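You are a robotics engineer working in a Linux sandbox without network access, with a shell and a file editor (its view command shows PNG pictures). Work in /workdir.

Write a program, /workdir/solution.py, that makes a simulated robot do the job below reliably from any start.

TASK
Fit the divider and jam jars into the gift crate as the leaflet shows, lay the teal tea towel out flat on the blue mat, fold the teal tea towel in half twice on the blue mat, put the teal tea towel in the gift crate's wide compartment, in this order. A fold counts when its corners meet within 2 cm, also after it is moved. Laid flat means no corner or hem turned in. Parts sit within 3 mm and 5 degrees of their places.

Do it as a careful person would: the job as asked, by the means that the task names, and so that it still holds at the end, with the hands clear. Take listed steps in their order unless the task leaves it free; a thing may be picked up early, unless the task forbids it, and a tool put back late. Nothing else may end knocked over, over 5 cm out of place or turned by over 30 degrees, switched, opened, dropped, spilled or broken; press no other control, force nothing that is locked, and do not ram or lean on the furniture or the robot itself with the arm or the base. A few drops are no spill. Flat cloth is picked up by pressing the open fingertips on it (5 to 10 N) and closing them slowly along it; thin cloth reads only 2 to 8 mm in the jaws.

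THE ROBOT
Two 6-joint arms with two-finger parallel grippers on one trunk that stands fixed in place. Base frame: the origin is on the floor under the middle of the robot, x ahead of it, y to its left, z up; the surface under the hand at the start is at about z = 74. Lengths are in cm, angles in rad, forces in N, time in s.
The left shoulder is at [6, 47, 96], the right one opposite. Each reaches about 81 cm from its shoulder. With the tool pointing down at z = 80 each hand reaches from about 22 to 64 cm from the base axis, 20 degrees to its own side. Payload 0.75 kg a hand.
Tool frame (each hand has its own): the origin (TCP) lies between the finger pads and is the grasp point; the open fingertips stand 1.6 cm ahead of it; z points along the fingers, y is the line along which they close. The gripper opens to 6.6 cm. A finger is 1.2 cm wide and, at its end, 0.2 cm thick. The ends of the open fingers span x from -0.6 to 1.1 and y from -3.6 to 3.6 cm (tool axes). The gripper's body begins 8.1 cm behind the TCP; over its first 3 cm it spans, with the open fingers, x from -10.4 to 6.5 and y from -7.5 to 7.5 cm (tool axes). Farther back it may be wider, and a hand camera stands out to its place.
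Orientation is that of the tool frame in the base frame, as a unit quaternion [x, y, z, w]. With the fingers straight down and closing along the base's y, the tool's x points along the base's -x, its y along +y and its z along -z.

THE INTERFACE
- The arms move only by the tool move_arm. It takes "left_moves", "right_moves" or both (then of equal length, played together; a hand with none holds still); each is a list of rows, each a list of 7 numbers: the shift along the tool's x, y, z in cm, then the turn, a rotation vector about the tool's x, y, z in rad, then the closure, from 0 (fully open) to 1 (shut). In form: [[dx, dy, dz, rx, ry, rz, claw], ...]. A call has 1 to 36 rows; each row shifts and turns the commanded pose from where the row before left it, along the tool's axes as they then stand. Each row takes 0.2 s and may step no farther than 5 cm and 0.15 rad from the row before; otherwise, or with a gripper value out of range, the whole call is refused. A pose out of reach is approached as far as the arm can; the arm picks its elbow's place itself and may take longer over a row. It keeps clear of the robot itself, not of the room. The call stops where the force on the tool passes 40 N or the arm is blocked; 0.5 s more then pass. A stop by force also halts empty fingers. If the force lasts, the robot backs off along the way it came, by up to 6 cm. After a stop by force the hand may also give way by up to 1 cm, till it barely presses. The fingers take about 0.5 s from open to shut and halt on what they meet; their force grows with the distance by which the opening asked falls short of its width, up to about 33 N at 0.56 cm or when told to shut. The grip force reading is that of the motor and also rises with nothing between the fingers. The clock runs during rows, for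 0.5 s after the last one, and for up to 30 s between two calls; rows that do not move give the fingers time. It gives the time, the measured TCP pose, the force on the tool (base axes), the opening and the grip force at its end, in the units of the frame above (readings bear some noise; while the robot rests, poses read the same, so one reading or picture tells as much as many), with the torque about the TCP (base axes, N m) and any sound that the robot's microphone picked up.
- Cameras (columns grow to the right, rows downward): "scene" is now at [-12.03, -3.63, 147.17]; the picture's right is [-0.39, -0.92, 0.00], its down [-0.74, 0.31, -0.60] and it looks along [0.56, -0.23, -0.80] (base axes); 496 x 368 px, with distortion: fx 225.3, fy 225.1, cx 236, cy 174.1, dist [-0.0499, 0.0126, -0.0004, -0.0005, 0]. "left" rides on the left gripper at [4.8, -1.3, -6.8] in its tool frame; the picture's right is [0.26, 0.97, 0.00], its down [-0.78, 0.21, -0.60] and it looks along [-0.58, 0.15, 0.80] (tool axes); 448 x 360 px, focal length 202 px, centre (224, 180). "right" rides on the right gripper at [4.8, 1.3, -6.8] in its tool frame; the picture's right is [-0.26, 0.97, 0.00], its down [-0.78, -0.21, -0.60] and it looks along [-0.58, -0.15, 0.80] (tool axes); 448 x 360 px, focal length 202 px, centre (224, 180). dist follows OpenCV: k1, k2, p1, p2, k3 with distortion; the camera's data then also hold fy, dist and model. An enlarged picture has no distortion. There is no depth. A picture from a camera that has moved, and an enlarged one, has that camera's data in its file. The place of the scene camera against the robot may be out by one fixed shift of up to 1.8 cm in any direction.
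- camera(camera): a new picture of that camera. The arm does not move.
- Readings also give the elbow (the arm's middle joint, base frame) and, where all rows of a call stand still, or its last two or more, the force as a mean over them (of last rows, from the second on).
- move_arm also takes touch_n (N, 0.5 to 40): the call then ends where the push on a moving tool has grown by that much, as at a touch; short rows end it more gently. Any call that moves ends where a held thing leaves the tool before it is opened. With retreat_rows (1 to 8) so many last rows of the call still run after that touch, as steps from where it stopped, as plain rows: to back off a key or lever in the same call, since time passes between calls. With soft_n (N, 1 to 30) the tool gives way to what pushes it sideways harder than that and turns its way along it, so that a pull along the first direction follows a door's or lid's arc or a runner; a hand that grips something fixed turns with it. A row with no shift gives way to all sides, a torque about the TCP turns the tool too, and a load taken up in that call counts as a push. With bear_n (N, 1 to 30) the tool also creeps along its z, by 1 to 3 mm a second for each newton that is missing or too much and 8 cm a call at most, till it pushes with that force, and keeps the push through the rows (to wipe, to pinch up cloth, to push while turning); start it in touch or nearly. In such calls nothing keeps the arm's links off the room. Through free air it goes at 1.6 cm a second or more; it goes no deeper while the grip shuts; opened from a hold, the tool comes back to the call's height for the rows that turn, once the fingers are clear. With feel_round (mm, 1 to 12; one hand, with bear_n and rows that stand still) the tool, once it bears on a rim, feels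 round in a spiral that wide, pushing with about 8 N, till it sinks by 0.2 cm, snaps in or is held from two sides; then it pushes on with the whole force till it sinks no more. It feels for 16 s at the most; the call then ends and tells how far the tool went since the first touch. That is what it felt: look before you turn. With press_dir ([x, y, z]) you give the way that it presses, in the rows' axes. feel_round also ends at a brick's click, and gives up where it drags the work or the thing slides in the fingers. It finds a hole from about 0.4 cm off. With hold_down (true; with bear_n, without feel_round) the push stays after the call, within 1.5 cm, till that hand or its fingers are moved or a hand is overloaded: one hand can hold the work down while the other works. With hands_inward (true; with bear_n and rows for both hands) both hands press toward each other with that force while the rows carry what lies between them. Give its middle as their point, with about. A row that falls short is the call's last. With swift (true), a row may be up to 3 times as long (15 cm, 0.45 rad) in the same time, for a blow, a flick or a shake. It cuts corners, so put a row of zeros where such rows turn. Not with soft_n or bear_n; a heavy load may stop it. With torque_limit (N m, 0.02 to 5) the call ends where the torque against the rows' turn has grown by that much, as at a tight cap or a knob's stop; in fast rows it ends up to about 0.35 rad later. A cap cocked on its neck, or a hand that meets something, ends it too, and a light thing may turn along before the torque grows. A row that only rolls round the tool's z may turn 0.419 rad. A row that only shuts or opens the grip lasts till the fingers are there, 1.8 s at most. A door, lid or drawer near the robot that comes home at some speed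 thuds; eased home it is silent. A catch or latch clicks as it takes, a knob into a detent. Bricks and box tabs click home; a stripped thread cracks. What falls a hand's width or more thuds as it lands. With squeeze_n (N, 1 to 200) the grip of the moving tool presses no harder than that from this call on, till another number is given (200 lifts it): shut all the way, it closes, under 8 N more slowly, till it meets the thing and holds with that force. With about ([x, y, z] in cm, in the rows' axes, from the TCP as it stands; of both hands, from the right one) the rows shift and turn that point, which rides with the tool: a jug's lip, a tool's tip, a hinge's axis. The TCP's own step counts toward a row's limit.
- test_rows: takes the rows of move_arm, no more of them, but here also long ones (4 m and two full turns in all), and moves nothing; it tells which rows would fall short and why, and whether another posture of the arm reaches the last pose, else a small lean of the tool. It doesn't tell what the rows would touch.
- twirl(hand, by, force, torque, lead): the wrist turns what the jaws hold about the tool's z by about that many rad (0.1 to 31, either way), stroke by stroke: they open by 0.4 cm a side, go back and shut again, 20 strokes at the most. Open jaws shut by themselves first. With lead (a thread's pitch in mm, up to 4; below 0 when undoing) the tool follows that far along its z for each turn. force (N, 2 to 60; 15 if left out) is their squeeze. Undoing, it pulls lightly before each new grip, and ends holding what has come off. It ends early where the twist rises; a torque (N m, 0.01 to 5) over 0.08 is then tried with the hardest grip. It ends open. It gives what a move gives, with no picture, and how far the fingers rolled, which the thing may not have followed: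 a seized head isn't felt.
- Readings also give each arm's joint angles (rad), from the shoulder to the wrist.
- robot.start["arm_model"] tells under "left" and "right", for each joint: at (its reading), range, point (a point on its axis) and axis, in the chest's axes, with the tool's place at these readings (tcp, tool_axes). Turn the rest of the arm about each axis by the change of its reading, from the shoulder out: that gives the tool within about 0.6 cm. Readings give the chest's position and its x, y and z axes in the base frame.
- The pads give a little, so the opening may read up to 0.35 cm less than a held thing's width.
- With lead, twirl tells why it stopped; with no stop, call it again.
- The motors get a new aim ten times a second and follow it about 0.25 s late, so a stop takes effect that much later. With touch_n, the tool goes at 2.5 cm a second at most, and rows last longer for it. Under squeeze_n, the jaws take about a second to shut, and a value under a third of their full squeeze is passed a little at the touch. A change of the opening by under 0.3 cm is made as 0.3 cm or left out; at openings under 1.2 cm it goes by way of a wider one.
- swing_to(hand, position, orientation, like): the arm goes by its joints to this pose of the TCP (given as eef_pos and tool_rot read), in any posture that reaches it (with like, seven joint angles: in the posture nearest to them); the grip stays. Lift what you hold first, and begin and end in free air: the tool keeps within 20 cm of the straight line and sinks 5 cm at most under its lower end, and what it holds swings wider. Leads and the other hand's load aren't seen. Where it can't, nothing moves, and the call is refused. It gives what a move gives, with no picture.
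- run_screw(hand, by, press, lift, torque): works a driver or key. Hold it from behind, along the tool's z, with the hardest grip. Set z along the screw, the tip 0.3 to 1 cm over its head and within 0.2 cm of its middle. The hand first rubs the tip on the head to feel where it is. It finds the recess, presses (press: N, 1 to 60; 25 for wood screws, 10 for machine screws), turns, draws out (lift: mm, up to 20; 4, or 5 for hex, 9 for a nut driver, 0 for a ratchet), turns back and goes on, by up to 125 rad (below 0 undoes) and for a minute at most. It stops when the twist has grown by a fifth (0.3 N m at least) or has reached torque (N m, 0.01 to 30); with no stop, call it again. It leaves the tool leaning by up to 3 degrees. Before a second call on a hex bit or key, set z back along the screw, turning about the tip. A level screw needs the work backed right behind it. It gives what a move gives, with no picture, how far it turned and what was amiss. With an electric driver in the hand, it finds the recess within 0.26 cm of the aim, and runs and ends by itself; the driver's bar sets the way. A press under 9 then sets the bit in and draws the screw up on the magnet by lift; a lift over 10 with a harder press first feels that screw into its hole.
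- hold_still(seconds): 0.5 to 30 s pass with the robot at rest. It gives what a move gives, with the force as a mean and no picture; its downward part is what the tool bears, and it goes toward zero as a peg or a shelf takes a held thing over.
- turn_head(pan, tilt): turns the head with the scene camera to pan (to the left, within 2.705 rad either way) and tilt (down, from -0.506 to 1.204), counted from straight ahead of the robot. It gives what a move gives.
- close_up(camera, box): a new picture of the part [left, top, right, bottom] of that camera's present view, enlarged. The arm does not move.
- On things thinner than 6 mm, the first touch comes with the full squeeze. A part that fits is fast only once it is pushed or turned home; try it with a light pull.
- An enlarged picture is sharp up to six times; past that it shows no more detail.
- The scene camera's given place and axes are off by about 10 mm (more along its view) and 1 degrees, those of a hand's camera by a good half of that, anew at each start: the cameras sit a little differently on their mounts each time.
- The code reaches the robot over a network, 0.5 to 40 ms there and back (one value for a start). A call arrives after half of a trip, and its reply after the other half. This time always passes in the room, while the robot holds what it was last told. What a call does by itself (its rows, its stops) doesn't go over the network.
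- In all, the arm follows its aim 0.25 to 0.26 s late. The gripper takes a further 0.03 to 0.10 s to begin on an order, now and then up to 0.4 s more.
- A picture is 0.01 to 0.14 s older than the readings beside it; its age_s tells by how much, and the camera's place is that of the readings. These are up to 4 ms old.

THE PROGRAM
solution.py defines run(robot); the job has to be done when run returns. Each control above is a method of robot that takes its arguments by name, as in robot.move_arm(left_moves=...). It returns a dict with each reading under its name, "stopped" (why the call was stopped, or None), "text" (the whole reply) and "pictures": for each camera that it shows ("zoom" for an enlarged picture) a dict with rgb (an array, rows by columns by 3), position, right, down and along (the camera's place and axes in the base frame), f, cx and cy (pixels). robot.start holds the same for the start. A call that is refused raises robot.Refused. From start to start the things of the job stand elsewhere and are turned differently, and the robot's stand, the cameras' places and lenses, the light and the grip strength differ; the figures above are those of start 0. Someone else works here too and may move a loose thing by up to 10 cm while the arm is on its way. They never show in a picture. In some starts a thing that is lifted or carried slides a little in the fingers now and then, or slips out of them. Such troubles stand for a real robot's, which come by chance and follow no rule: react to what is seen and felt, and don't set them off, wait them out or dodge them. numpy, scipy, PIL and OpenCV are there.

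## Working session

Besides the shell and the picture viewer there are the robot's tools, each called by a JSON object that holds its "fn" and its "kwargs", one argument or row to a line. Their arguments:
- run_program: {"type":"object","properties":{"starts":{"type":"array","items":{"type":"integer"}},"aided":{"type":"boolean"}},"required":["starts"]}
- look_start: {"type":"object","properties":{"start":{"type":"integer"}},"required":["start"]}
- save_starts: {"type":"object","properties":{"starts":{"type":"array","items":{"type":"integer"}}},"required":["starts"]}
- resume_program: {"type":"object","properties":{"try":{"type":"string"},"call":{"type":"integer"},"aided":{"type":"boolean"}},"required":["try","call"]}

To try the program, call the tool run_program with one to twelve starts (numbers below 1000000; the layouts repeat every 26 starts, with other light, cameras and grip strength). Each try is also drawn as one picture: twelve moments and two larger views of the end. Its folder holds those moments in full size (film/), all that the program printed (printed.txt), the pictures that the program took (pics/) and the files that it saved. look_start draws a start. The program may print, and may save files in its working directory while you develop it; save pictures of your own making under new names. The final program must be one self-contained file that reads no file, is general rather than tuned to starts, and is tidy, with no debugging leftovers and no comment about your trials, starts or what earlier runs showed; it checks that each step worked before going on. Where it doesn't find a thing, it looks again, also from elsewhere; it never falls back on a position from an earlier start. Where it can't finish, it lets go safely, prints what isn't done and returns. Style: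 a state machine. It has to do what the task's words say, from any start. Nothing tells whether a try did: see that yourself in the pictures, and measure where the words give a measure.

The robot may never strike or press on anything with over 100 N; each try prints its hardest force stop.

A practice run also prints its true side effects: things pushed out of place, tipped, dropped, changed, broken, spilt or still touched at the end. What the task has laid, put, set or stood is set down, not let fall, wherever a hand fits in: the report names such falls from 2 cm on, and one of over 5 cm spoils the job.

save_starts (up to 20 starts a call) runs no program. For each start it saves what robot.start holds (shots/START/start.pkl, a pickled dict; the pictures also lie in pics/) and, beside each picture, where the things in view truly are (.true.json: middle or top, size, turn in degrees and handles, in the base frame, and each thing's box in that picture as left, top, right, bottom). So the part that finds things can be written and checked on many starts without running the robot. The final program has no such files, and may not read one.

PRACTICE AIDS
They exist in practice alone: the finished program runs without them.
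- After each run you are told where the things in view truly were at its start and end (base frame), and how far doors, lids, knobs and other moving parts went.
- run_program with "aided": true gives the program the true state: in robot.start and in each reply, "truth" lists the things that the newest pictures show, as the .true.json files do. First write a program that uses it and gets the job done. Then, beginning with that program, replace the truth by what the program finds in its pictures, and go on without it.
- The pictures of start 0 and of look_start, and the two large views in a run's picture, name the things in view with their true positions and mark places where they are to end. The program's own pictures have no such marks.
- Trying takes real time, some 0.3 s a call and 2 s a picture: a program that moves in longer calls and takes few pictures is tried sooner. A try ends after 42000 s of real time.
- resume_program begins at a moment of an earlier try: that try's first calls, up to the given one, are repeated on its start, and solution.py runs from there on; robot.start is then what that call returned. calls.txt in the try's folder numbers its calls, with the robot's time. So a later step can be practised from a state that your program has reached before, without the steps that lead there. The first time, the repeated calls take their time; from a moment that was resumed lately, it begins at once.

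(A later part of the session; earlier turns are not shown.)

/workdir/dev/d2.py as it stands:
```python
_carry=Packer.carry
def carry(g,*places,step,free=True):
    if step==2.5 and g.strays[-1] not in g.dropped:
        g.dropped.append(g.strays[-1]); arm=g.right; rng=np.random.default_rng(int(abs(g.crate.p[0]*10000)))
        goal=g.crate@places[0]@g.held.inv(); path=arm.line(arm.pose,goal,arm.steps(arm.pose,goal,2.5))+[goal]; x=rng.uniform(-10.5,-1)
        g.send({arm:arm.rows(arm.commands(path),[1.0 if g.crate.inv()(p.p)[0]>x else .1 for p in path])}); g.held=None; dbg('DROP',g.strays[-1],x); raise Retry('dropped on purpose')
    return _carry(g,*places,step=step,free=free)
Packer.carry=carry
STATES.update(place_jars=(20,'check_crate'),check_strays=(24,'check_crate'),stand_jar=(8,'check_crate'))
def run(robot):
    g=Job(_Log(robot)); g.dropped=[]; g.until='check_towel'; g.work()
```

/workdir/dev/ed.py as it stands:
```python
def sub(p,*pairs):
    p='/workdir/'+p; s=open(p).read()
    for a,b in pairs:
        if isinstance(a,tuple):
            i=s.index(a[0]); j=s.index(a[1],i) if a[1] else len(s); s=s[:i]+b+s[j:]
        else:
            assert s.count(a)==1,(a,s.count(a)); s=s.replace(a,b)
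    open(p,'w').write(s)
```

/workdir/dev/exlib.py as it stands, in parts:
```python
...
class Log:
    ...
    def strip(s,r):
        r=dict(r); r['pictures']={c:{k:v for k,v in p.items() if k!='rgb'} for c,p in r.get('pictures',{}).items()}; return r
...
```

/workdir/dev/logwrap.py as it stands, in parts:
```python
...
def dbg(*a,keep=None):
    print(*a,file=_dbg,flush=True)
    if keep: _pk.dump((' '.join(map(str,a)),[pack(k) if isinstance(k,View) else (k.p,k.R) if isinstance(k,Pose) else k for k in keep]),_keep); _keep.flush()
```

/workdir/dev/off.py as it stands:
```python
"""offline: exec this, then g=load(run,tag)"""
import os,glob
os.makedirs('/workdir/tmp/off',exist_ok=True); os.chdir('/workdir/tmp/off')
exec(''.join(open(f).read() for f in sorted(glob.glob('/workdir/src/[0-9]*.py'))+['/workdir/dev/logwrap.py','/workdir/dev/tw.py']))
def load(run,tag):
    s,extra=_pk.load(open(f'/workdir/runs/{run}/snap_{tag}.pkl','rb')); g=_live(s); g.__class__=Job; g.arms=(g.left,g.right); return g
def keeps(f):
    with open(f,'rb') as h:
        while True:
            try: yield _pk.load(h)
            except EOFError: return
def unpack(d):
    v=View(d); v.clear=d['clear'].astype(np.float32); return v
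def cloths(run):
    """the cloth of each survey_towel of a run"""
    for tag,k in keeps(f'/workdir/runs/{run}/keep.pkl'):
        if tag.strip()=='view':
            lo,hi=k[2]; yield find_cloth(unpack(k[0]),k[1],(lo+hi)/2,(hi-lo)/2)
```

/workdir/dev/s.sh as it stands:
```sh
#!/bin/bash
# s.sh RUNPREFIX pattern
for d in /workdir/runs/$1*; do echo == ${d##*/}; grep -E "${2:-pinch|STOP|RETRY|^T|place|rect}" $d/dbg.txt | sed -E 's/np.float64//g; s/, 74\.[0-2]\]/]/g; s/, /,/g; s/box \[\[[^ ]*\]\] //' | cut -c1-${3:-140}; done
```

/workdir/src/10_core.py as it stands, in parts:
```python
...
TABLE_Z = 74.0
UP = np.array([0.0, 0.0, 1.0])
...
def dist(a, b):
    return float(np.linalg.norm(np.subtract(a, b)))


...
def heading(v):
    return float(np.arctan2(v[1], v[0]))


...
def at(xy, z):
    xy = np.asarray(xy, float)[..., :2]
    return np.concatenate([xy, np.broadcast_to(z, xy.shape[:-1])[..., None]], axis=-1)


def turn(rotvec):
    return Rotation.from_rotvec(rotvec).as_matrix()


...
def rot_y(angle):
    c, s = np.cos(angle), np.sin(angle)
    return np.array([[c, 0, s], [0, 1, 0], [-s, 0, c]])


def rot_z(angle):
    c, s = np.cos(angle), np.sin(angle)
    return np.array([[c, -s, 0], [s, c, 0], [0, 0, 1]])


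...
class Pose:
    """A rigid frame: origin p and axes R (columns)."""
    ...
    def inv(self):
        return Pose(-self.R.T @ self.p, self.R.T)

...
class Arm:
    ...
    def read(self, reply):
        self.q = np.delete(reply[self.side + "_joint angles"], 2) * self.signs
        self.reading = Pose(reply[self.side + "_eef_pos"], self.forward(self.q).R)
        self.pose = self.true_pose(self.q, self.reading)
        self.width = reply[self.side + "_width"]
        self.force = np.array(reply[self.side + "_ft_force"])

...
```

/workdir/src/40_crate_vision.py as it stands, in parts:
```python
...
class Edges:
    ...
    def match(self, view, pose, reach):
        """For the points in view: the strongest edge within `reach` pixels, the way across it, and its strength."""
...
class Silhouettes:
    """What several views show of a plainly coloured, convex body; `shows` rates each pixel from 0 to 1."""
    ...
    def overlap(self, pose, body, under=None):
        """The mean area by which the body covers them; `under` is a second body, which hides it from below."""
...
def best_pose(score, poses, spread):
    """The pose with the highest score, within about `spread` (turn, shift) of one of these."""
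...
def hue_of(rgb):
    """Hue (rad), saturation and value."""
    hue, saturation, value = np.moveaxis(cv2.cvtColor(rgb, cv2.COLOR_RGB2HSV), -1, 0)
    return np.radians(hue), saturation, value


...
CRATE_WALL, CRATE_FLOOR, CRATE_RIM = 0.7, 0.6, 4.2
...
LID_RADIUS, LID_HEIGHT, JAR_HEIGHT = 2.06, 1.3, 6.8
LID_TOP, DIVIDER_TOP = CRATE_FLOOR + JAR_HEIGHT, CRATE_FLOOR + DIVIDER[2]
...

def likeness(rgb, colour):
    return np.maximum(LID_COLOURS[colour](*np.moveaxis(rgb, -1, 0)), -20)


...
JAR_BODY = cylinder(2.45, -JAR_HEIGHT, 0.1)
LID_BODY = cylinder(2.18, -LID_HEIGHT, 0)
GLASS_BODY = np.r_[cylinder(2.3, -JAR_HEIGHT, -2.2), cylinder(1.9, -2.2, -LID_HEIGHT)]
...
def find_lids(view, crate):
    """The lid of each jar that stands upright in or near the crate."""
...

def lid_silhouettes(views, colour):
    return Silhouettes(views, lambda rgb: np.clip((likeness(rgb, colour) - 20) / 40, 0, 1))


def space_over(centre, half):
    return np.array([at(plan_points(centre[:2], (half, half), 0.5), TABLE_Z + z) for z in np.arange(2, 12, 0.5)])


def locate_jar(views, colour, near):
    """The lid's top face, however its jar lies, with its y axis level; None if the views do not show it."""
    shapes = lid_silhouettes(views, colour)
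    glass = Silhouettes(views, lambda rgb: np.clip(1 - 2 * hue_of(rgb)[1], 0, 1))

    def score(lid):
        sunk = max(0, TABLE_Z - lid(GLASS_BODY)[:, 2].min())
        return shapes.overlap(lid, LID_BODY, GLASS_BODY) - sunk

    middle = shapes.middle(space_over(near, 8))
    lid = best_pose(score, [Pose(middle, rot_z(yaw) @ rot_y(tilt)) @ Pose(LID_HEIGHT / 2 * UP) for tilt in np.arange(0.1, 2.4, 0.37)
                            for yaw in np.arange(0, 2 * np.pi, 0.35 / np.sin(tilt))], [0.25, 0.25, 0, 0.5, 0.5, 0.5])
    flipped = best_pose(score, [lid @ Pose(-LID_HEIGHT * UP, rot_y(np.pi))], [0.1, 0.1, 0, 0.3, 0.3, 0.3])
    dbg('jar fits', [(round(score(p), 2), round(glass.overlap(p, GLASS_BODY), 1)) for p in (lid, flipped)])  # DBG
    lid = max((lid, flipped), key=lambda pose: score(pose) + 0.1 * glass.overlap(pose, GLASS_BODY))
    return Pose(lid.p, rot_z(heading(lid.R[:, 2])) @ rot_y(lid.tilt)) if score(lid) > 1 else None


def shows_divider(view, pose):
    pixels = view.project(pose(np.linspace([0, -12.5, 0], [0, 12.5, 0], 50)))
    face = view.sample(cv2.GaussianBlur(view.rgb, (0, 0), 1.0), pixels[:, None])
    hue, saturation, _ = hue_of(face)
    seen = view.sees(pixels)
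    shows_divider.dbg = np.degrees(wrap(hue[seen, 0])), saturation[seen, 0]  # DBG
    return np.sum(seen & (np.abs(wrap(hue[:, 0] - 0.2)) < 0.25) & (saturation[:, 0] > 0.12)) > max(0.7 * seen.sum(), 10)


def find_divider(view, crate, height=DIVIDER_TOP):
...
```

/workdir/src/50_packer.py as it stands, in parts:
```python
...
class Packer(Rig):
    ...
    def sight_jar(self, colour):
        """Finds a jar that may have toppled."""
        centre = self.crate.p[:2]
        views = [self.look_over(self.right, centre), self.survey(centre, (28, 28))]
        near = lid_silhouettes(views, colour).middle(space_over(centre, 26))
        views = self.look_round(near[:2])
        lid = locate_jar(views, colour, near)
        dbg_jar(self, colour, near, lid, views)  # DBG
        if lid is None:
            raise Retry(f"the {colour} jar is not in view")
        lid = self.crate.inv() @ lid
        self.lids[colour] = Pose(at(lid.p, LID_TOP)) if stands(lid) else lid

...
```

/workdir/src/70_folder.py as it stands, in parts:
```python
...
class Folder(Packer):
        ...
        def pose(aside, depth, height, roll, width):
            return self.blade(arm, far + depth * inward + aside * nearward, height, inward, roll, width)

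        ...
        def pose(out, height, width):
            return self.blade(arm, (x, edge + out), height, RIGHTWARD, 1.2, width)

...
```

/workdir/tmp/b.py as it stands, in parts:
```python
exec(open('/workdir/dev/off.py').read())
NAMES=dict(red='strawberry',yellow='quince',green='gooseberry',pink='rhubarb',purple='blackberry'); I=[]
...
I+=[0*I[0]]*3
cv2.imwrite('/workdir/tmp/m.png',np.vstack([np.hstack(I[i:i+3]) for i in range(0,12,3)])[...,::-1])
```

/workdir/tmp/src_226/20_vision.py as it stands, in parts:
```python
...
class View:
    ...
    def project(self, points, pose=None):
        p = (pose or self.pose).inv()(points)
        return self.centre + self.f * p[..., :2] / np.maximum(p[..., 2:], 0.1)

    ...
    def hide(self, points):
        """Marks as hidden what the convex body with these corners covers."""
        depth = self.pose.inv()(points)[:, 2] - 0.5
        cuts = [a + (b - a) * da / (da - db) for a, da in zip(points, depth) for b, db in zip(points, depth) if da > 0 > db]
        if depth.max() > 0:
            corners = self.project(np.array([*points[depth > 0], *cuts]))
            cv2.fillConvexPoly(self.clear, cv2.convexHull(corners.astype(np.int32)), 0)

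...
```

```bash
cd /workdir && bash dev/s.sh 227 'JAR|RETRY [^p]|RETRY place_jars [^d]|righting|STATE drag|STOP|STATE check_towel' 150 | sed 's/array//g; s/  */ /g' | uniq | head -150
```

```text
== 227_start15
JAR pink 4 near [-9. 8.4 7.5] (([-11.5, 8.9, 5.9]),59) true (([-11.2, 6. , 4.2]),58,([-0. , 0. ,-0.1]))
righting 0 0.5 0 [ 0.55 -9. ] 0.75
JAR pink 4 near [ 0.1 -9.2 6.5] (([ 0.4,-9.3, 7.1]),8) true (([ 0.5,-9.3, 4. ]),0,([-0.3,-0.3,-0.3]))
JAR yellow 4 near [-7.7 -1.8 11.5] (([-7.4,-1.6,12.1]),2) true (([-7.3,-1.7, 8.8]),0,([-0.1,-0.1,-0.1]))
righting 0 0.0 0 [ 0.55 -9. ] 0.0
JAR yellow 4 near [ 0.1 -9.2 6.5] (([ 0.3,-9.2, 7.3]),6) true (([ 0.4,-9.3, 4. ]),0,([-0.3,-0.3,-0.1]))
JAR purple 4 near [-0.4 7.1 3.5] (([0.2,7.1,2.4]),108) true (([-2.5, 7. , 2.8]),91,([-0. ,-0.6, 0.6]))
JAR green 4 near [-5. -1.8 6.5] (([-4.7,-1.8, 7.2]),8) true (([-4.6,-1.8, 4. ]),0,([-0.3,-0.4,-0.2]))
JAR purple 4 near [-0.2 7.6 3.5] (([0.1,7. ,2.4]),108) true (([-2.5, 7. , 2.8]),91,([ 0.1,-0.6, 0.6]))
JAR red 4 near [-1. -6.6 2.5] (([-0.1,-6.5, 2.5]),94) true (([-3.1,-6.7, 2.8]),91,([ 0. ,-0.4,-0.1]))
JAR purple 4 near [-0.2 7.6 3.5] (([0.1,7.1,2.4]),108) true (([-2.5, 7. , 2.8]),91,([ 0. ,-0.6, 0.6]))
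righting 0 1.1 3.141592653589793 [6.55 0. ] -3.0
JAR red 4 near [ 5.8 -0.2 6. ] (([ 6.3,-0. , 7.1]),5) true (([ 6.6,-0.2, 4. ]),0,([-0.1,-0. ,-0.3]))
JAR purple 4 near [-0.2 7.6 3.5] (([0.2,7.1,2.5]),107) true (([-2.5, 7. , 2.8]),91,([ 0.1,-0.5, 0.6]))
RETRY stand_jar the purple jar cannot be stood up
JAR purple 4 near [-0.2 7.6 3.5] (([0.1,7.2,2.5]),109) true (([-2.5, 7. , 2.8]),91,([ 0.1,-0.6, 0.8]))
RETRY stand_jar the purple jar cannot be stood up
JAR purple 4 near [-0.2 7.6 3.5] (([0.1,7.2,2.4]),107) true (([-2.5, 7. , 2.8]),91,([ 0. ,-0.6, 0.6]))
RETRY stand_jar the purple jar cannot be stood up
JAR purple 4 near [-0.4 7.1 3.5] (([0.1,7.2,2.4]),109) true (([-2.5, 7. , 2.8]),91,([-0.1,-0.7, 0.7]))
RETRY stand_jar the purple jar cannot be stood up
JAR purple 4 near [-0.2 7.6 3.5] (([0.1,7.1,2.4]),108) true (([-2.5, 7. , 2.8]),91,([ 0.1,-0.6, 0.6]))
RETRY stand_jar the purple jar cannot be stood up
JAR purple 4 near [-0.2 7.6 3.5] (([0.2,7.2,2.4]),107) true (([-2.5, 7. , 2.8]),91,([ 0. ,-0.6, 0.6]))
== 227_start32
JAR yellow 4 near [-0.6 5.6 6.1] (([-0.3, 6.1, 7.3]),3) true (([-0. , 5.8, 4.1]),0,([-0.5, 0.1,-0.1]))
JAR pink 4 near [-0. 0. 4.1] (([ 1. ,-0.3, 2.7]),139) true (([-2.4,-0.6, 2.9]),91,([2.7,4.9,2.4]))
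RETRY stand_jar the pink jar cannot be stood up
JAR pink 4 near [-0. 0. 4.1] None true (([-2.4,-0.6, 2.9]),91,None)
RETRY check_strays the pink jar is not in view
JAR pink 4 near [-0. 0. 4.1] (([ 0.8,-0.4, 2.5]),132) true (([-2.4,-0.6, 2.9]),91,([2.7,5. ,1.9]))
RETRY stand_jar the pink jar cannot be stood up
JAR pink 4 near [-0. 0. 4.1] (([ 0.9,-0.3, 2.8]),135) true (([-2.4,-0.6, 2.9]),91,([2.6,5. ,2.3]))
RETRY stand_jar the pink jar cannot be stood up
JAR pink 4 near [-0. 0. 4.1] (([ 0.3,-0.4, 2.2]),116) true (([-2.4,-0.6, 2.9]),91,([2.8,5. ,0.9]))
RETRY stand_jar the pink jar cannot be stood up
JAR pink 4 near [-0. 0. 4.1] (([ 0.8,-0.3, 2.5]),134) true (([-2.4,-0.6, 2.9]),91,([2.6,5. ,2. ]))
RETRY stand_jar the pink jar cannot be stood up
JAR pink 4 near [0.2 0.7 4.6] (([ 0.9,-0.3, 2.6]),137) true (([-2.4,-0.6, 2.9]),91,([2.6,5. ,2.2]))
RETRY stand_jar the pink jar cannot be stood up
JAR pink 4 near [-0. 0. 4.1] (([ 0.9,-0.4, 2.6]),137) true (([-2.4,-0.6, 2.9]),91,([2.6,5. ,2.2]))
RETRY stand_jar the pink jar cannot be stood up
JAR pink 4 near [-0. 0. 4.1] None true (([-2.4,-0.6, 2.9]),91,None)
RETRY check_strays the pink jar is not in view
JAR pink 4 near [-0. 0. 4.1] (([ 0.8,-0.4, 2.5]),134) true (([-2.4,-0.6, 2.9]),91,([2.7,4.9,1.9]))
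RETRY stand_jar the pink jar cannot be stood up
JAR pink 4 near [-0. 0. 4.1] (([ 0.9,-0.4, 2.6]),137) true (([-2.4,-0.6, 2.9]),91,([2.6,4.9,2.3]))
== 227_start38
JAR pink 4 near [-2.9 -3.2 7. ] (([-3.2,-2. , 7.2]),25) true (([-3.6,-2.2, 4. ]),0,([-0.1, 1. , 0.1]))
righting 0 0.2 0 [ 0.55 -9. ] 0.0
JAR pink 4 near [ 3. -9.1 7.5] (([ 2.7,-8.7, 6.3]),94) true (([ 3.2,-8.3, 4. ]),0,([ 1.1,-2.5, 2.5]))
righting 0 0.8 3.141592653589793 [ 0.55 -9. ] -0.75
JAR pink 4 near [ 0.6 -10.1 4.5] (([ 1.1,-9.1, 2.3]),100) true (([-1.8,-8.7, 2.8]),91,([-0.1, 0.4, 0.1]))
JAR pink 4 near [ 0.6 -10.1 4.5] (([ 1.1,-9.1, 2.4]),100) true (([-1.8,-8.7, 2.8]),91,([-0. , 0.4, 0.2]))
JAR purple 4 near [-2.5 4.6 6.5] (([-2.6, 4.4, 7.3]),8) true (([-2.7, 4.5, 4. ]),0,([-0.1, 0.3,-0.1]))
JAR yellow 4 near [-0.7 -1.7 4.5] (([ 0.1,-1.1, 2.8]),91) true (([-3.1,-1. , 2.8]),91,([-0.1, 0.2,-0. ]))
JAR pink 4 near [ 0.6 -10.1 4.5] (([ 1.1,-9.1, 2.4]),100) true (([-1.8,-8.8, 2.8]),91,([-0.1, 0.4, 0.1]))
JAR red 4 near [ 4.6 -7.2 3.5] (([ 5.3,-6.9, 2.6]),98) true (([ 2.9,-5.2, 2.8]),91,([0. ,0.5,0.3]))
JAR yellow 4 near [-0.8 -1.2 5. ] (([ 0.1,-0.3, 2.8]),90) true (([-3.2,-0.2, 2.8]),91,([-0. , 0.2,-0. ]))
JAR pink 4 near [ 0.6 -10.1 4.5] (([ 0.9,-9.1, 2.4]),105) true (([-1.9,-8.9, 2.8]),91,([-0.1, 0.5, 0.5]))
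JAR red 4 near [ 6.3 -5.3 2. ] (([ 6.6,-5.5, 2.5]),93) true (([ 4. ,-3.7, 2.8]),91,([ 0.1, 0.2,-0.2]))
JAR yellow 4 near [-0.6 0.4 5. ] (([0. ,0.4,2.7]),93) true (([-3.2, 0.5, 2.8]),91,([-0. , 0.1, 0. ]))
JAR green 4 near [-2.2 -4.1 6.5] (([-2.2,-4.2, 7.3]),7) true (([-2.3,-4.3, 4. ]),0,([-0.2, 0.2,-0.1]))
JAR pink 4 near [ 0.6 -10.1 4.5] (([ 1.1,-9.2, 2.4]),101) true (([-1.9,-8.9, 2.8]),91,([0. ,0.3,0.2]))
JAR red 4 near [ 6.3 -5.3 2. ] (([ 6.6,-5.5, 2.6]),93) true (([ 4. ,-3.7, 2.8]),91,([ 0.2, 0.2,-0.1]))
JAR yellow 4 near [-0.5 -0.1 4.5] (([0.1,0.4,2.7]),90) true (([-3.2, 0.5, 2.8]),91,([ 0.1, 0.1,-0.1]))
JAR pink 4 near [ 0.6 -10.1 4.5] (([ 1.1,-9.2, 2.4]),98) true (([-1.9,-8.9, 2.8]),91,([-0.2, 0.4, 0.1]))
righting 0 1.0 3.141592653589793 [6.55 6. ] -2.625
JAR red 4 near [ 7.2 -5.1 2. ] (([ 7.2,-5.6, 2.5]),93) true (([ 4.7,-3.7, 2.8]),91,([ 0.2, 0.2,-0.1]))
JAR yellow 4 near [7. 5.6 7. ] (([7.2,5.7,7.5]),10) true (([7.1,5.7,4. ]),0,([-0.2, 0.5, 0.1]))
JAR pink 4 near [ 0.6 -10.1 4.5] (([ 1.1,-9.2, 2.2]),100) true (([-1.9,-8.9, 2.8]),91,([-0. , 0.3, 0. ]))
JAR red 4 near [ 7.2 -5.1 2. ] (([ 7.3,-5.6, 2.6]),92) true (([ 4.7,-3.7, 2.8]),91,([ 0.1, 0.2,-0.1]))
JAR pink 4 near [ 0.6 -10.1 4.5] None true (([-1.9,-8.9, 2.8]),91,None)
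RETRY check_strays the pink jar is not in view
JAR red 4 near [ 6.7 -5.2 2. ] (([ 7.3,-5.5, 2.5]),93) true (([ 4.7,-3.7, 2.8]),91,([ 0.2, 0.2,-0.1]))
JAR pink 4 near [ 0.6 -10.1 4.5] None true (([-1.9,-8.9, 2.8]),91,None)
RETRY check_strays the pink jar is not in view
JAR red 4 near [ 7.2 -5.1 2. ] (([ 7.3,-5.5, 2.6]),92) true (([ 4.7,-3.7, 2.8]),91,([ 0.2, 0.2,-0.1]))
JAR pink 4 near [ 0.6 -10.1 4.5] (([ 1.1,-9.2, 2.4]),100) true (([-1.9,-8.9, 2.8]),91,([-0.2, 0.4, 0.1]))
righting 0 0.9500000000000001 0 [3.55 0. ] 0.0
JAR red 4 near [3. 0.1 7. ] (([3.1,0.5,7.2]),4) true (([3.1,0.5,4. ]),0,([-0.1, 0.2,-0.2]))
JAR pink 4 near [ 0.6 -10.1 4.5] None true (([-1.9,-8.9, 2.8]),91,None)
RETRY check_strays the pink jar is not in view
JAR red 4 near [3. 0.1 7. ] (([3.1,0.5,7.2]),6) true (([3.1,0.5,4. ]),0,([-0.1, 0.3,-0.2]))
JAR pink 4 near [ 0.6 -10.1 4.5] None true (([-1.9,-8.9, 2.8]),91,None)
RETRY check_strays the pink jar is not in view
JAR red 4 near [3. 0.1 7. ] (([3.1,0.5,7.2]),4) true (([3.1,0.5,4. ]),0,([-0.1, 0.2,-0.2]))
JAR pink 4 near [ 0.6 -10.1 4.5] None true (([-1.9,-8.9, 2.8]),91,None)
RETRY check_strays the pink jar is not in view
JAR red 4 near [3. 0.1 7. ] (([3. ,0.5,7.2]),4) true (([3.1,0.5,4. ]),0,([-0.1, 0.1,-0.3]))
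JAR pink 4 near [ 0.6 -10.1 4.5] None true (([-1.9,-8.9, 2.8]),91,None)
RETRY check_strays the pink jar is not in view
JAR red 4 near [3. 0.1 7. ] (([3.1,0.5,7.2]),4) true (([3.1,0.5,4. ]),0,([-0.2, 0.1,-0.2]))
JAR pink 4 near [ 0.6 -10.1 4.5] None true (([-1.9,-8.9, 2.8]),91,None)
RETRY check_strays the pink jar is not in view
JAR red 4 near [3. 0.1 7. ] (([3.1,0.5,7.2]),4) true (([3.1,0.5,4. ]),0,([-0.1, 0.2,-0.2]))
JAR pink 4 near [ 0.6 -10.1 4.5] None true (([-1.9,-8.9, 2.8]),91,None)
RETRY check_strays the pink jar is not in view
JAR red 4 near [3. 0.1 7. ] (([3.1,0.5,7.2]),5) true (([3.1,0.5,4. ]),0,([-0.1, 0.2,-0.2]))
JAR pink 4 near [ 0.6 -10.1 4.5] None true (([-1.9,-8.9, 2.8]),91,None)
RETRY check_strays the pink jar is not in view
JAR red 4 near [3. 0.1 7. ] (([3.1,0.5,7.2]),4) true (([3.1,0.5,4. ]),0,([-0.1, 0.2,-0.2]))
JAR pink 4 near [ 0.6 -10.1 4.5] None true (([-1.9,-8.9, 2.8]),91,None)
RETRY check_strays the pink jar is not in view
JAR red 4 near [3. 0.1 7. ] (([3.1,0.4,7.2]),5) true (([3.1,0.5,4. ]),0,([-0.1, 0.3,-0.2]))
JAR pink 4 near [ 0.6 -10.1 4.5] None true (([-1.9,-8.9, 2.8]),91,None)
RETRY check_strays the pink jar is not in view
JAR red 4 near [3. 0.1 7. ] (([3.1,0.5,7.2]),4) true (([3.1,0.5,4. ]),0,([-0.1, 0.1,-0.3]))
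JAR pink 4 near [ 0.6 -10.1 4.5] None true (([-1.9,-8.9, 2.8]),91,None)
RETRY check_strays the pink jar is not in view
JAR red 4 near [3. 0.1 7. ] (([3.1,0.5,7.2]),4) true (([3.1,0.5,4. ]),0,([-0.1, 0.2,-0.2]))
JAR pink 4 near [ 0.6 -10.1 4.5] None true (([-1.9,-8.9, 2.8]),91,None)
RETRY check_strays the pink jar is not in view
JAR red 4 near [3. 0.1 7. ] (([3.1,0.5,7.2]),5) true (([3.1,0.5,4. ]),0,([-0.1, 0.2,-0.2]))
JAR pink 4 near [ 0.6 -10.1 4.5] None true (([-1.9,-8.9, 2.8]),91,None)
RETRY check_strays the pink jar is not in view
== 227_start41
JAR yellow 4 near [-0.1 -4.3 4. ] (([ 0.2,-3.7, 2.6]),118) true (([-2.7,-4.2, 2.8]),92,([-3.6, 4.6, 1.3]))
RETRY stand_jar the yellow jar cannot be stood up
JAR yellow 4 near [-0.1 -4.3 4. ] (([ 0.2,-3.8, 2.5]),116) true (([-2.7,-4.2, 2.8]),92,([-3.7, 4.6, 1.1]))
RETRY stand_jar the yellow jar cannot be stood up
JAR yellow 4 near [-0.1 -4.3 4. ] (([ 0.1,-3.8, 2.6]),116) true (([-2.7,-4.2, 2.8]),92,([-3.7, 4.6, 1.2]))
RETRY stand_jar the yellow jar cannot be stood up
JAR yellow 4 near [-0.1 -4.3 4. ] (([ 0.1,-3.8, 2.5]),118) true (([-2.7,-4.2, 2.8]),92,([-3.6, 4.5, 1.2]))
RETRY stand_jar the yellow jar cannot be stood up
JAR yellow 4 near [-0.1 -4.3 4. ] (([ 0.2,-3.8, 2.5]),119) true (([-2.7,-4.2, 2.8]),92,([-3.4, 4.7, 1.3]))
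RETRY stand_jar the yellow jar cannot be stood up
JAR yellow 4 near [-0.1 -4.3 4. ] (([ 0.1,-3.8, 2.5]),117) true (([-2.7,-4.2, 2.8]),92,([-3.7, 4.5, 1.2]))
RETRY stand_jar the yellow jar cannot be stood up
JAR yellow 4 near [-0.1 -4.3 4. ] (([ 0.2,-3.8, 2.5]),119) true (([-2.7,-4.2, 2.8]),92,([-3.7, 4.5, 1.3]))
RETRY stand_jar the yellow jar cannot be stood up
JAR yellow 4 near [-0.1 -4.3 4. ] (([ 0.1,-3.8, 2.6]),116) true (([-2.7,-4.2, 2.8]),92,([-3.6, 4.6, 1.2]))
RETRY stand_jar the yellow jar cannot be stood up
JAR yellow 4 near [-0.1 -4.3 4. ] (([ 0.1,-3.8, 2.5]),118) true (([-2.7,-4.2, 2.8]),92,([-3.6, 4.6, 1.3]))
== 227_start5
JAR purple 4 near [0. 3. 4.5] (([0. ,4.2,2.6]),118) true (([-2.5, 3.9, 2.8]),92,([-0.2, 0.5, 1.3]))
RETRY stand_jar the purple jar cannot be stood up
JAR purple 4 near [0.4 3.6 4. ] (([-0.1, 4.4, 2.7]),116) true (([-2.5, 3.9, 2.8]),92,([-0.4, 0.6, 1.4]))
RETRY stand_jar the purple jar cannot be stood up
JAR purple 4 near [-0.1 3.5 4.5] (([-0. , 4.3, 2.7]),117) true (([-2.5, 3.9, 2.8]),92,([-0.3, 0.5, 1.4]))
RETRY stand_jar the purple jar cannot be stood up
JAR purple 4 near [0.4 3.6 4. ] (([0. ,4.3,2.6]),117) true (([-2.5, 3.9, 2.8]),92,([-0.2, 0.5, 1.3]))
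RETRY stand_jar the purple jar cannot be stood up
JAR purple 4 near [0. 3. 5.] (([0. ,4.2,2.6]),116) true (([-2.5, 3.9, 2.8]),92,([-0.3, 0.5, 1.2]))
RETRY stand_jar the purple jar cannot be stood up
JAR purple 4 near [0.4 3.6 4. ] (([0. ,4.2,2.6]),117) true (([-2.5, 3.9, 2.8]),92,([-0.5, 0.5, 1.3]))
RETRY stand_jar the purple jar cannot be stood up
JAR purple 4 near [0.4 3.6 4. ] (([0.1,4.3,2.6]),114) true (([-2.5, 3.9, 2.8]),92,([-0.1, 0.4, 1.2]))
RETRY stand_jar the purple jar cannot be stood up
```

```bash
cd /workdir && cat > dev/jv.py <<'E'
"""jv.py 'RUNGLOB' [show indices] : offline check of locate_jar"""
exec(open('/workdir/dev/off.py').read()); import sys,time
show=eval(sys.argv[2]) if len(sys.argv)>2 else None; I=[]; n=-1; bad=0; E=[]
for d in sorted(sum((glob.glob('/workdir/runs/'+p) for p in sys.argv[1].split(',')),[])):
    seen={}
    for tag,k in keeps(d+'/keep.pkl'):
        if not tag.startswith('JAR') or not k[2]: continue
        col=tag.split()[1]; near,crate,t=k[:3]; key=(col,*np.round(np.array(t['centre'])/1.5)); seen[key]=seen.get(key,0)+1
        if seen[key]>1: continue
        n+=1
        if show and n not in show: continue
        V=[unpack(v) for v in k[3:]]; t0=time.time(); P=locate_jar(V,col,near); dt=time.time()-t0
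        e=dist(P([0,0,-3.4]),t['centre']) if P else 9; et=np.degrees(P.tilt)-t['tilt'] if P else 99; E.append((e,abs(et)))
        if e>.8 or abs(et)>12 or show: print(n,d[-2:],col,'tilt',t['tilt'],'err %.1f %d'%(e,et),getattr(locate_jar,'dbg',''))
        row=[]
        for v in V:
            u=v.project(np.array(t['centre'])); r=v.f*5.5/v.pose.inv()(t['centre'])[2]; M=np.array([[70/r,0,70-u[0]*70/r],[0,70/r,70-u[1]*70/r]])
            im=cv2.warpAffine(v.rgb,M,(140,140)).astype(np.uint8); L=cv2.warpAffine(lid_silhouettes([v],col).images[0]*127+127,M,(140,140))[...,None].repeat(3,2).astype(np.uint8)
            if P:
                for B,c in ((LID_BODY,(255,0,0)),(GLASS_BODY,(0,160,255))): cv2.polylines(L,[cv2.convexHull((v.project(P(B))@M[:,:2].T+M[:,2]).astype(np.int32))],True,c)
            row+=[im,L]
        I.append(np.hstack(row+[0*im]*(8-len(row))))
print(len(E),'median',np.median(E,axis=0),'p90',np.percentile(E,90,axis=0),'%.1fs'%dt)
if show: cv2.imwrite('/workdir/tmp/m.png',np.vstack(I)[...,::-1])
E
tail -4 runs/227_start7/dbg.txt | cut -c1-200; grep -c JAR runs/227_start7/dbg.txt; python3 dev/jv.py '227*'
```

```text
STATE check_strays 307
SNAP 307 call 307
jar fits [(np.float64(8.95), np.float64(-13.0)), (np.float64(3.73), np.float64(-22.0))]
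JAR purple 4 near [3.6 0.7 7. ] (array([4. , 1.1, 7.3]), 27) true (array([3.5, 0.7, 4. ]), 0, array([-0.3,  0.9,  0.2]))
9
4 15 purple tilt 91 err 0.9 16 
9 32 pink tilt 91 err 6.1 47 
10 38 pink tilt 0 err 1.0 24 
11 38 pink tilt 0 err 3.7 93 
21 41 yellow tilt 92 err 6.0 25 
22 t5 purple tilt 92 err 1.4 25 
23 t7 purple tilt 0 err 1.1 24 
24 t7 purple tilt 0 err 1.0 27 
25 t7 purple tilt 0 err 1.2 28 
26 median [0.52 7.63] p90 [ 2.59 27.93] 0.5s
```

```bash
cd /workdir && python3 dev/jv.py '227*' '[9,10,11,21,22,24]' >/dev/null
```

```text
(no output)
```

View /workdir/tmp/m.png

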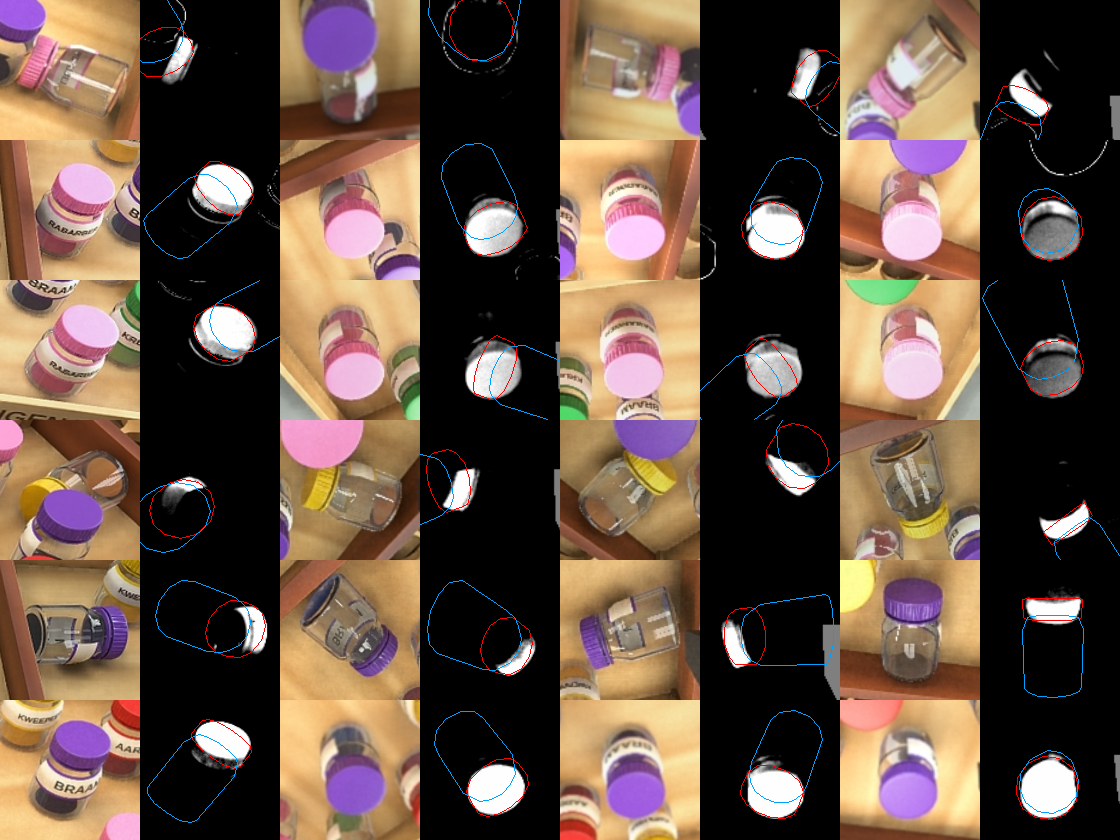

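```bash
cd /workdir && cat > tmp/e.py <<'E'
exec(open('/workdir/dev/ed.py').read())
sub('src/40_crate_vision.py',
(("def lid_silhouettes(","def space_over"),'''def lid_silhouettes(views, colour):
    def shows(rgb):
        return np.clip(likeness(rgb, colour) / np.maximum(rgb.max(axis=-1), 70) / LID_PURITY[colour] - 0.5, 0, 1)

    return Silhouettes(views, shows)


'''),
("""

def likeness(rgb, colour):""","""LID_PURITY = {"red": 0.4, "yellow": 0.33, "green": 0.25, "purple": 0.25, "pink": 0.13}


def likeness(rgb, colour):"""),
(("def locate_jar(","def shows_divider"),'''def locate_jar(views, colour, near):
    """The lid's top face, with its y axis level, whether its jar stands, lies or leans; None if it does not show."""
    shapes = lid_silhouettes(views, colour)
    glass = Silhouettes(views, lambda rgb: np.clip(1 - 2 * hue_of(rgb)[1], 0, 1))
    middle = shapes.middle(space_over(near, 8))

    def score(lid):
        return shapes.overlap(lid, LID_BODY, GLASS_BODY) - max(0, TABLE_Z - lid(GLASS_BODY)[:, 2].min())

    def fit(z, tilts, spread):
        poses = [Pose(at(middle, z), rot_z(yaw) @ rot_y(tilt)) @ Pose(LID_HEIGHT / 2 * UP)
                 for tilt in tilts for yaw in np.arange(0, 2 * np.pi, 0.35 / max(np.sin(tilt), 0.1))]
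        return best_pose(score, poses, spread)

    standing = fit(TABLE_Z + LID_TOP - LID_HEIGHT / 2, [0], [0, 0, 0, 0.5, 0.5, 0])
    lying = fit(TABLE_Z + CRATE_FLOOR + 2.2, [np.pi / 2], [0.25, 0, 0, 0, 0.5, 0.5])
    flipped = best_pose(score, [lying @ Pose(-LID_HEIGHT * UP, turn([np.pi, 0, 0]))], [0.1, 0, 0, 0, 0.3, 0.3])
    leaning = fit(middle[2], np.arange(0.1, 2.4, 0.37), [0.25, 0.25, 0, 0.5, 0.5, 0.5])
    locate_jar.dbg = np.round([score(p) for p in (standing, lying, flipped, leaning)] + [glass.overlap(p, GLASS_BODY) for p in (lying, flipped)], 1)  # DBG
    lying = max(lying, flipped, key=lambda lid: score(lid) + 0.1 * glass.overlap(lid, GLASS_BODY))
    lid = max(standing, lying, key=score)
    if score(lid) < 0.7 * score(leaning):
        lid = Pose(leaning.p, rot_z(heading(leaning.R[:, 2])) @ rot_y(leaning.tilt))
    return lid if score(lid) > 1 else None


'''))
sub('dev/jv.py',("V=[unpack(v) for v in k[3:]];","V=[unpack(v) for v in k[3:]]; [v.hide(l(JAR_BODY)) for c,l in find_lids(V[0],Pose(*crate)).items() if c!=col for v in V];"),("if e>.8 or","if 'v' in sys.argv or e>.8 or"))
E
python3 tmp/e.py;python3 dev/jv.py '227*' None v;  python3 dev/jv.py '227*' '[6,9,11,21,22,24]' >/dev/null
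```

```text
0 15 pink tilt 58 err 0.2 -2 [  5.9   3.8   3.5  11.9 -26.1   4.2]
1 15 pink tilt 0 err 0.2 0 [ 12.5   2.5   2.9  13.3 -18.9 -23.7]
2 15 yellow tilt 0 err 2.6 59 [  0.    0.5   0.4   3.7 -16.   -7.2]
3 15 yellow tilt 0 err 0.3 0 [  5.8  -0.6  -1.9   6.2  -1.  -24.6]
4 15 purple tilt 91 err 0.5 -1 [ -8.7   4.1   3.3   5.4  -2.8 -26.2]
5 15 green tilt 0 err 0.2 0 [  7.6   1.2   0.1   8.1 -20.7 -21.6]
6 15 red tilt 91 err 0.5 -1 [ -8.7   4.8   3.2   5.9  -9.  -26.6]
7 15 red tilt 0 err 0.2 0 [ 10.4   1.7   1.6  11.2 -25.3 -23.8]
8 32 yellow tilt 0 err 0.4 0 [  4.8  -0.6  -1.4   4.7 -29.7 -16.8]
9 32 pink tilt 91 err 5.6 -1 [ 0.   2.1  1.8  2.4 -3.6 -8.7]
10 38 pink tilt 0 err 0.1 0 [  9.2   2.1   1.1   8.7 -14.6 -18. ]
11 38 pink tilt 0 err 0.1 0 [  7.1   1.6   1.5   7.2 -10.5 -20.7]
12 38 pink tilt 91 err 0.3 -1 [ -8.8   3.9   1.9   4.4  -4.1 -21.2]
13 38 purple tilt 0 err 0.2 0 [  9.7   0.6   1.6  10.1 -18.4 -20.7]
14 38 yellow tilt 91 err 9.0 99 [-11.5  -0.6  -2.9  -0.8 -15.8 -18. ]
15 38 red tilt 91 err 0.2 -1 [  0.    2.2   1.6   2.6  -9.  -20.7]
16 38 red tilt 91 err 0.6 16 [-10.4   0.9   0.6   1.9  -8.  -27. ]
17 38 yellow tilt 91 err 9.0 99 [  0.   -0.1  -2.    0.1 -12.7 -12.5]
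18 38 green tilt 0 err 0.1 0 [ 12.5   2.    1.6  12.9 -14.5 -11.7]
19 38 yellow tilt 0 err 9.0 99 [ -4.4  -3.3  -4.5   0.4 -29.  -13.8]
20 38 red tilt 0 err 0.3 0 [  7.3   0.7   0.1   7.8 -17.2 -11.2]
21 41 yellow tilt 92 err 6.1 26 [  0.    0.7   0.4   2.  -14.5 -14.6]
22 t5 purple tilt 92 err 0.1 -2 [  0.    2.6   1.4   3.   -6.3 -20.2]
23 t7 purple tilt 0 err 0.1 0 [  9.    1.4  -0.6   9.7 -23.3 -18.4]
24 t7 purple tilt 0 err 0.2 0 [  6.7   0.3  -0.1   7.6 -16.4 -15.9]
25 t7 purple tilt 0 err 0.1 0 [  6.2  -0.2   0.9   6.9 -17.4 -11.6]
26 median [0.26 0.5 ] p90 [ 7.54 79.02] 1.0s
```

View /workdir/tmp/m.png

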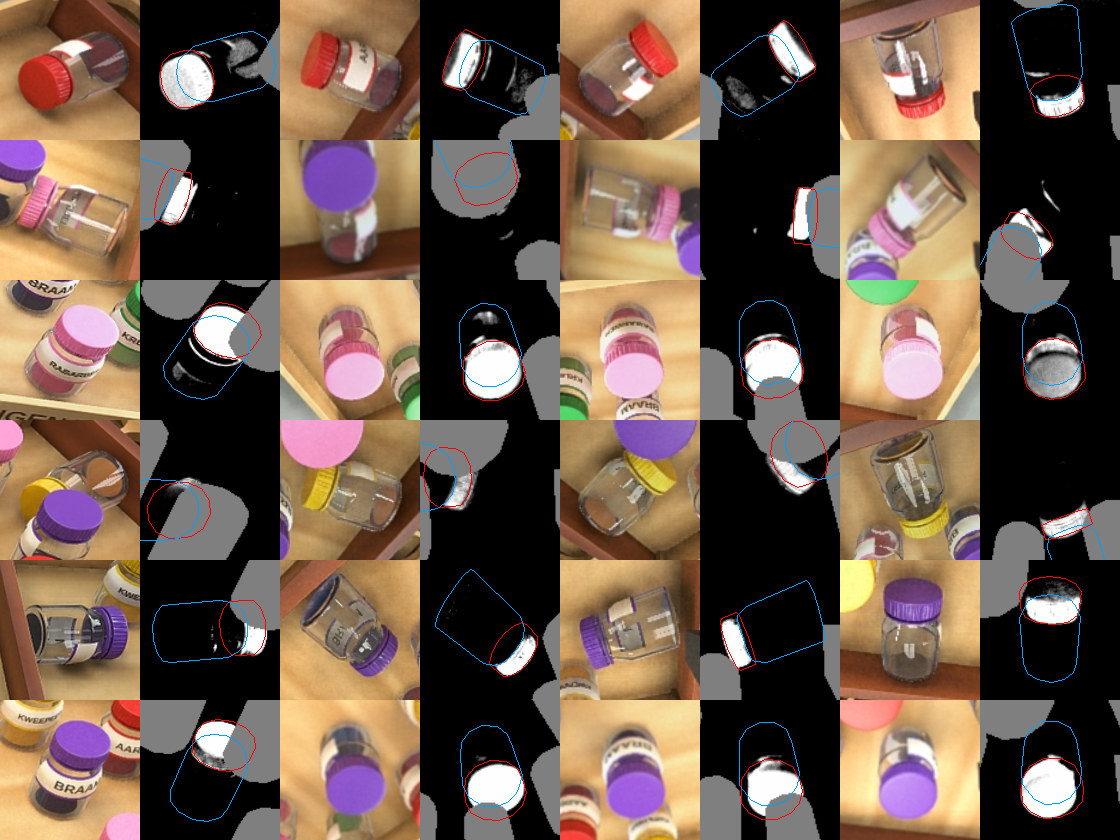

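```bash
cd /workdir && cat > tmp/e.py <<'E'
exec(open('/workdir/dev/ed.py').read())
sub('src/40_crate_vision.py',
("""        return np.clip(likeness(rgb, colour) / np.maximum(rgb.max(axis=-1), 70) / LID_PURITY[colour] - 0.5, 0, 1)
""","""        purity = np.maximum(likeness(rgb, colour), 0) / np.maximum(rgb.max(axis=-1), 70)
        return np.clip((purity - np.percentile(purity, 80)) / LID_PURITY[colour] - 0.5, 0, 1)
"""),
('"red": 0.4, "yellow": 0.33, "green": 0.25, "purple": 0.25, "pink": 0.13','"red": 0.35, "yellow": 0.15, "green": 0.18, "purple": 0.15, "pink": 0.12'),
("""    lid = max(standing, lying, key=score)
    if score(lid) < 0.7 * score(leaning):
""","""    if leaning(-LID_HEIGHT / 2 * UP)[2] < TABLE_Z + CRATE_FLOOR + 2.9:
        lid = lying
    elif score(standing) > 0.75 * score(leaning):
        lid = standing
    else:
"""))
sub('dev/jv.py',("if c!=col for v in V]","if c!=col for v in V if dist(l.p[:2],v.pose.p[:2])<dist(near[:2],v.pose.p[:2])]"))
E
python3 tmp/e.py;python3 dev/jv.py '227*' None v | cut -c1-80;  python3 dev/jv.py '227*' '[2,9,14,19,21]' >/dev/null
```

```text
0 15 pink tilt 58 err 0.3 -3 [  6.1   3.9   3.7  12.  -26.    4.5]
1 15 pink tilt 0 err 0.2 0 [ 12.6   2.8   3.2  13.5 -18.8 -23.7]
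2 15 yellow tilt 0 err 0.2 1 [ -0.9   0.7  -1.3  12.5 -17.6 -17.2]
3 15 yellow tilt 0 err 0.3 0 [ 13.    1.7   1.2  13.3 -22.8  -9.3]
4 15 purple tilt 91 err 0.4 -1 [ -8.7   5.7   3.9   6.8  -3.2 -27.1]
5 15 green tilt 0 err 0.2 0 [ 12.7   2.1   1.7  13.4 -21.1 -21. ]
6 15 red tilt 91 err 0.4 -1 [ -8.1   6.    3.8   6.9  -9.6 -26.5]
7 15 red tilt 0 err 0.2 0 [ 11.3   2.4   2.2  12.2 -25.5 -23.9]
8 32 yellow tilt 0 err 0.4 0 [ 14.2   2.2   2.2  14.5 -26.3 -13.2]
9 32 pink tilt 91 err 5.4 0 [-7.1  3.7  3.6  4.2 -7.6 -6.2]
10 38 pink tilt 0 err 0.1 0 [ 10.3   2.8   1.3  10.9 -14.9 -17.9]
11 38 pink tilt 0 err 0.1 0 [  9.5   2.1   1.9   9.5 -20.8  -7.7]
12 38 pink tilt 91 err 0.3 -1 [ -9.3   4.4   2.3   4.9  -4.1 -21.7]
13 38 purple tilt 0 err 0.2 0 [ 11.8   1.9   1.5  12.2 -24.7 -21.2]
14 38 yellow tilt 91 err 0.2 -1 [ -8.2   6.1   3.1   6.1 -15.6 -19.1]
15 38 red tilt 91 err 0.3 -1 [ -9.3   3.3   2.5   3.8  -9.3 -22.7]
16 38 red tilt 91 err 0.3 -1 [ -9.9   2.4   1.8   3.1  -8.  -26.9]
17 38 yellow tilt 91 err 0.2 -1 [ -6.6   5.    2.4   5.1 -13.2 -15.9]
18 38 green tilt 0 err 0.2 0 [ 13.2   2.7   2.2  13.7 -14.7 -11.4]
19 38 yellow tilt 0 err 0.2 0 [  8.1   2.6  -0.1   8.1 -13.3 -15. ]
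20 38 red tilt 0 err 0.2 0 [ 10.2   2.    1.4  11.  -14.4 -15.4]
21 41 yellow tilt 92 err 0.3 -2 [ -6.2   3.8   2.8   4.3 -12.8 -15.3]
22 t5 purple tilt 92 err 0.2 -2 [ -9.2   4.4   2.6   4.7  -6.5 -25.9]
23 t7 purple tilt 0 err 0.2 0 [ 11.1   2.2   0.9  11.9 -25.  -17.6]
24 t7 purple tilt 0 err 0.1 0 [  9.9   1.3   1.   10.7 -20.2 -17.3]
25 t7 purple tilt 0 err 0.0 0 [ 10.    1.1   0.7  10.7 -20.3 -14.5]
26 median [0.21 0.  ] p90 [0.38 1.69] 1.0s
```

View /workdir/tmp/m.png

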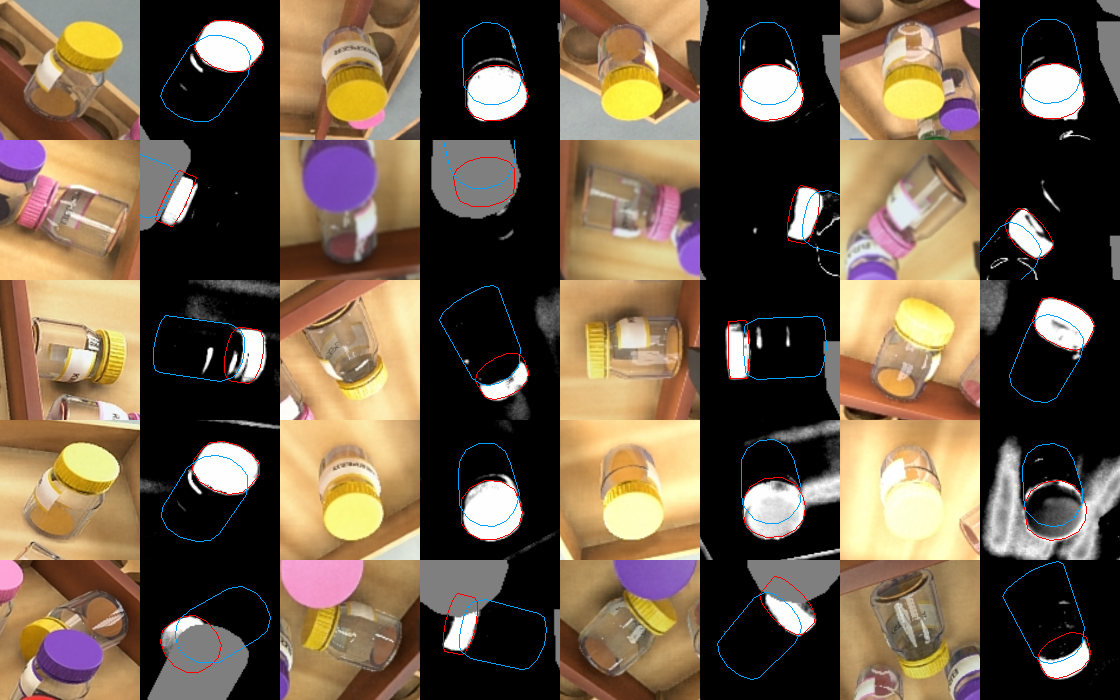

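```bash
cd /workdir && cat > tmp/e.py <<'E'
exec(open('/workdir/dev/ed.py').read())
sub('src/50_packer.py',
("""        lid = locate_jar(views, colour, near)
""","""        for view, other in itertools.product(views, (self.crate @ self.lids[c] for c in self.lids if c != colour)):
            if dist(other.p[:2], view.pose.p[:2]) < dist(near[:2], view.pose.p[:2]):
                view.hide(other(JAR_BODY))
        lid = locate_jar(views, colour, near)
"""))
E
python3 tmp/e.py; cat > dev/js.py <<'E'
import sys,glob,re,numpy as np
for d in sorted(glob.glob(f'/workdir/runs/{sys.argv[1]}*')):
    o=[]
    for l in open(d+'/dbg.txt'):
        if l.startswith('JAR'):
            m=re.match(r'JAR (\w+) \d near \[.*?\] (.*) true (.*)',l); a,b=(eval(x,dict(array=np.array)) for x in m.group(2,3))
            o.append(m[1][:3]+(':None' if not a else '%d'%a[1] if not b else '%d'%b[1]+('' if np.linalg.norm(b[2])<.8 else '!e%.1f/%d'%(np.linalg.norm(b[2]),a[1]))+('' if b[1]<5 else '@%.0f,%.0f,%.1f'%tuple(b[0]))))
        elif l.startswith('DROP'): o.append('|')
        elif re.match('STATE (drag|stand|check_towel|raise|pick)',l): o.append(l[6:-1].upper().replace('_JAR ',''))
        elif re.match('RETRY|STOP|SLIP',l) and 'purpose' not in l: o.append('<'+l[:70].strip()+'>')
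    print(d.split('/')[-1],' '.join(o)[:900])
E
sed -i 's/^def run(robot):/print=lambda *a,_p=print,**k: _p(*a,**k) if k else None\ndef run(robot):/' dev/d2.py; bash dev/mk.sh d2 dev/tw.py
```

```text
(no output)
```

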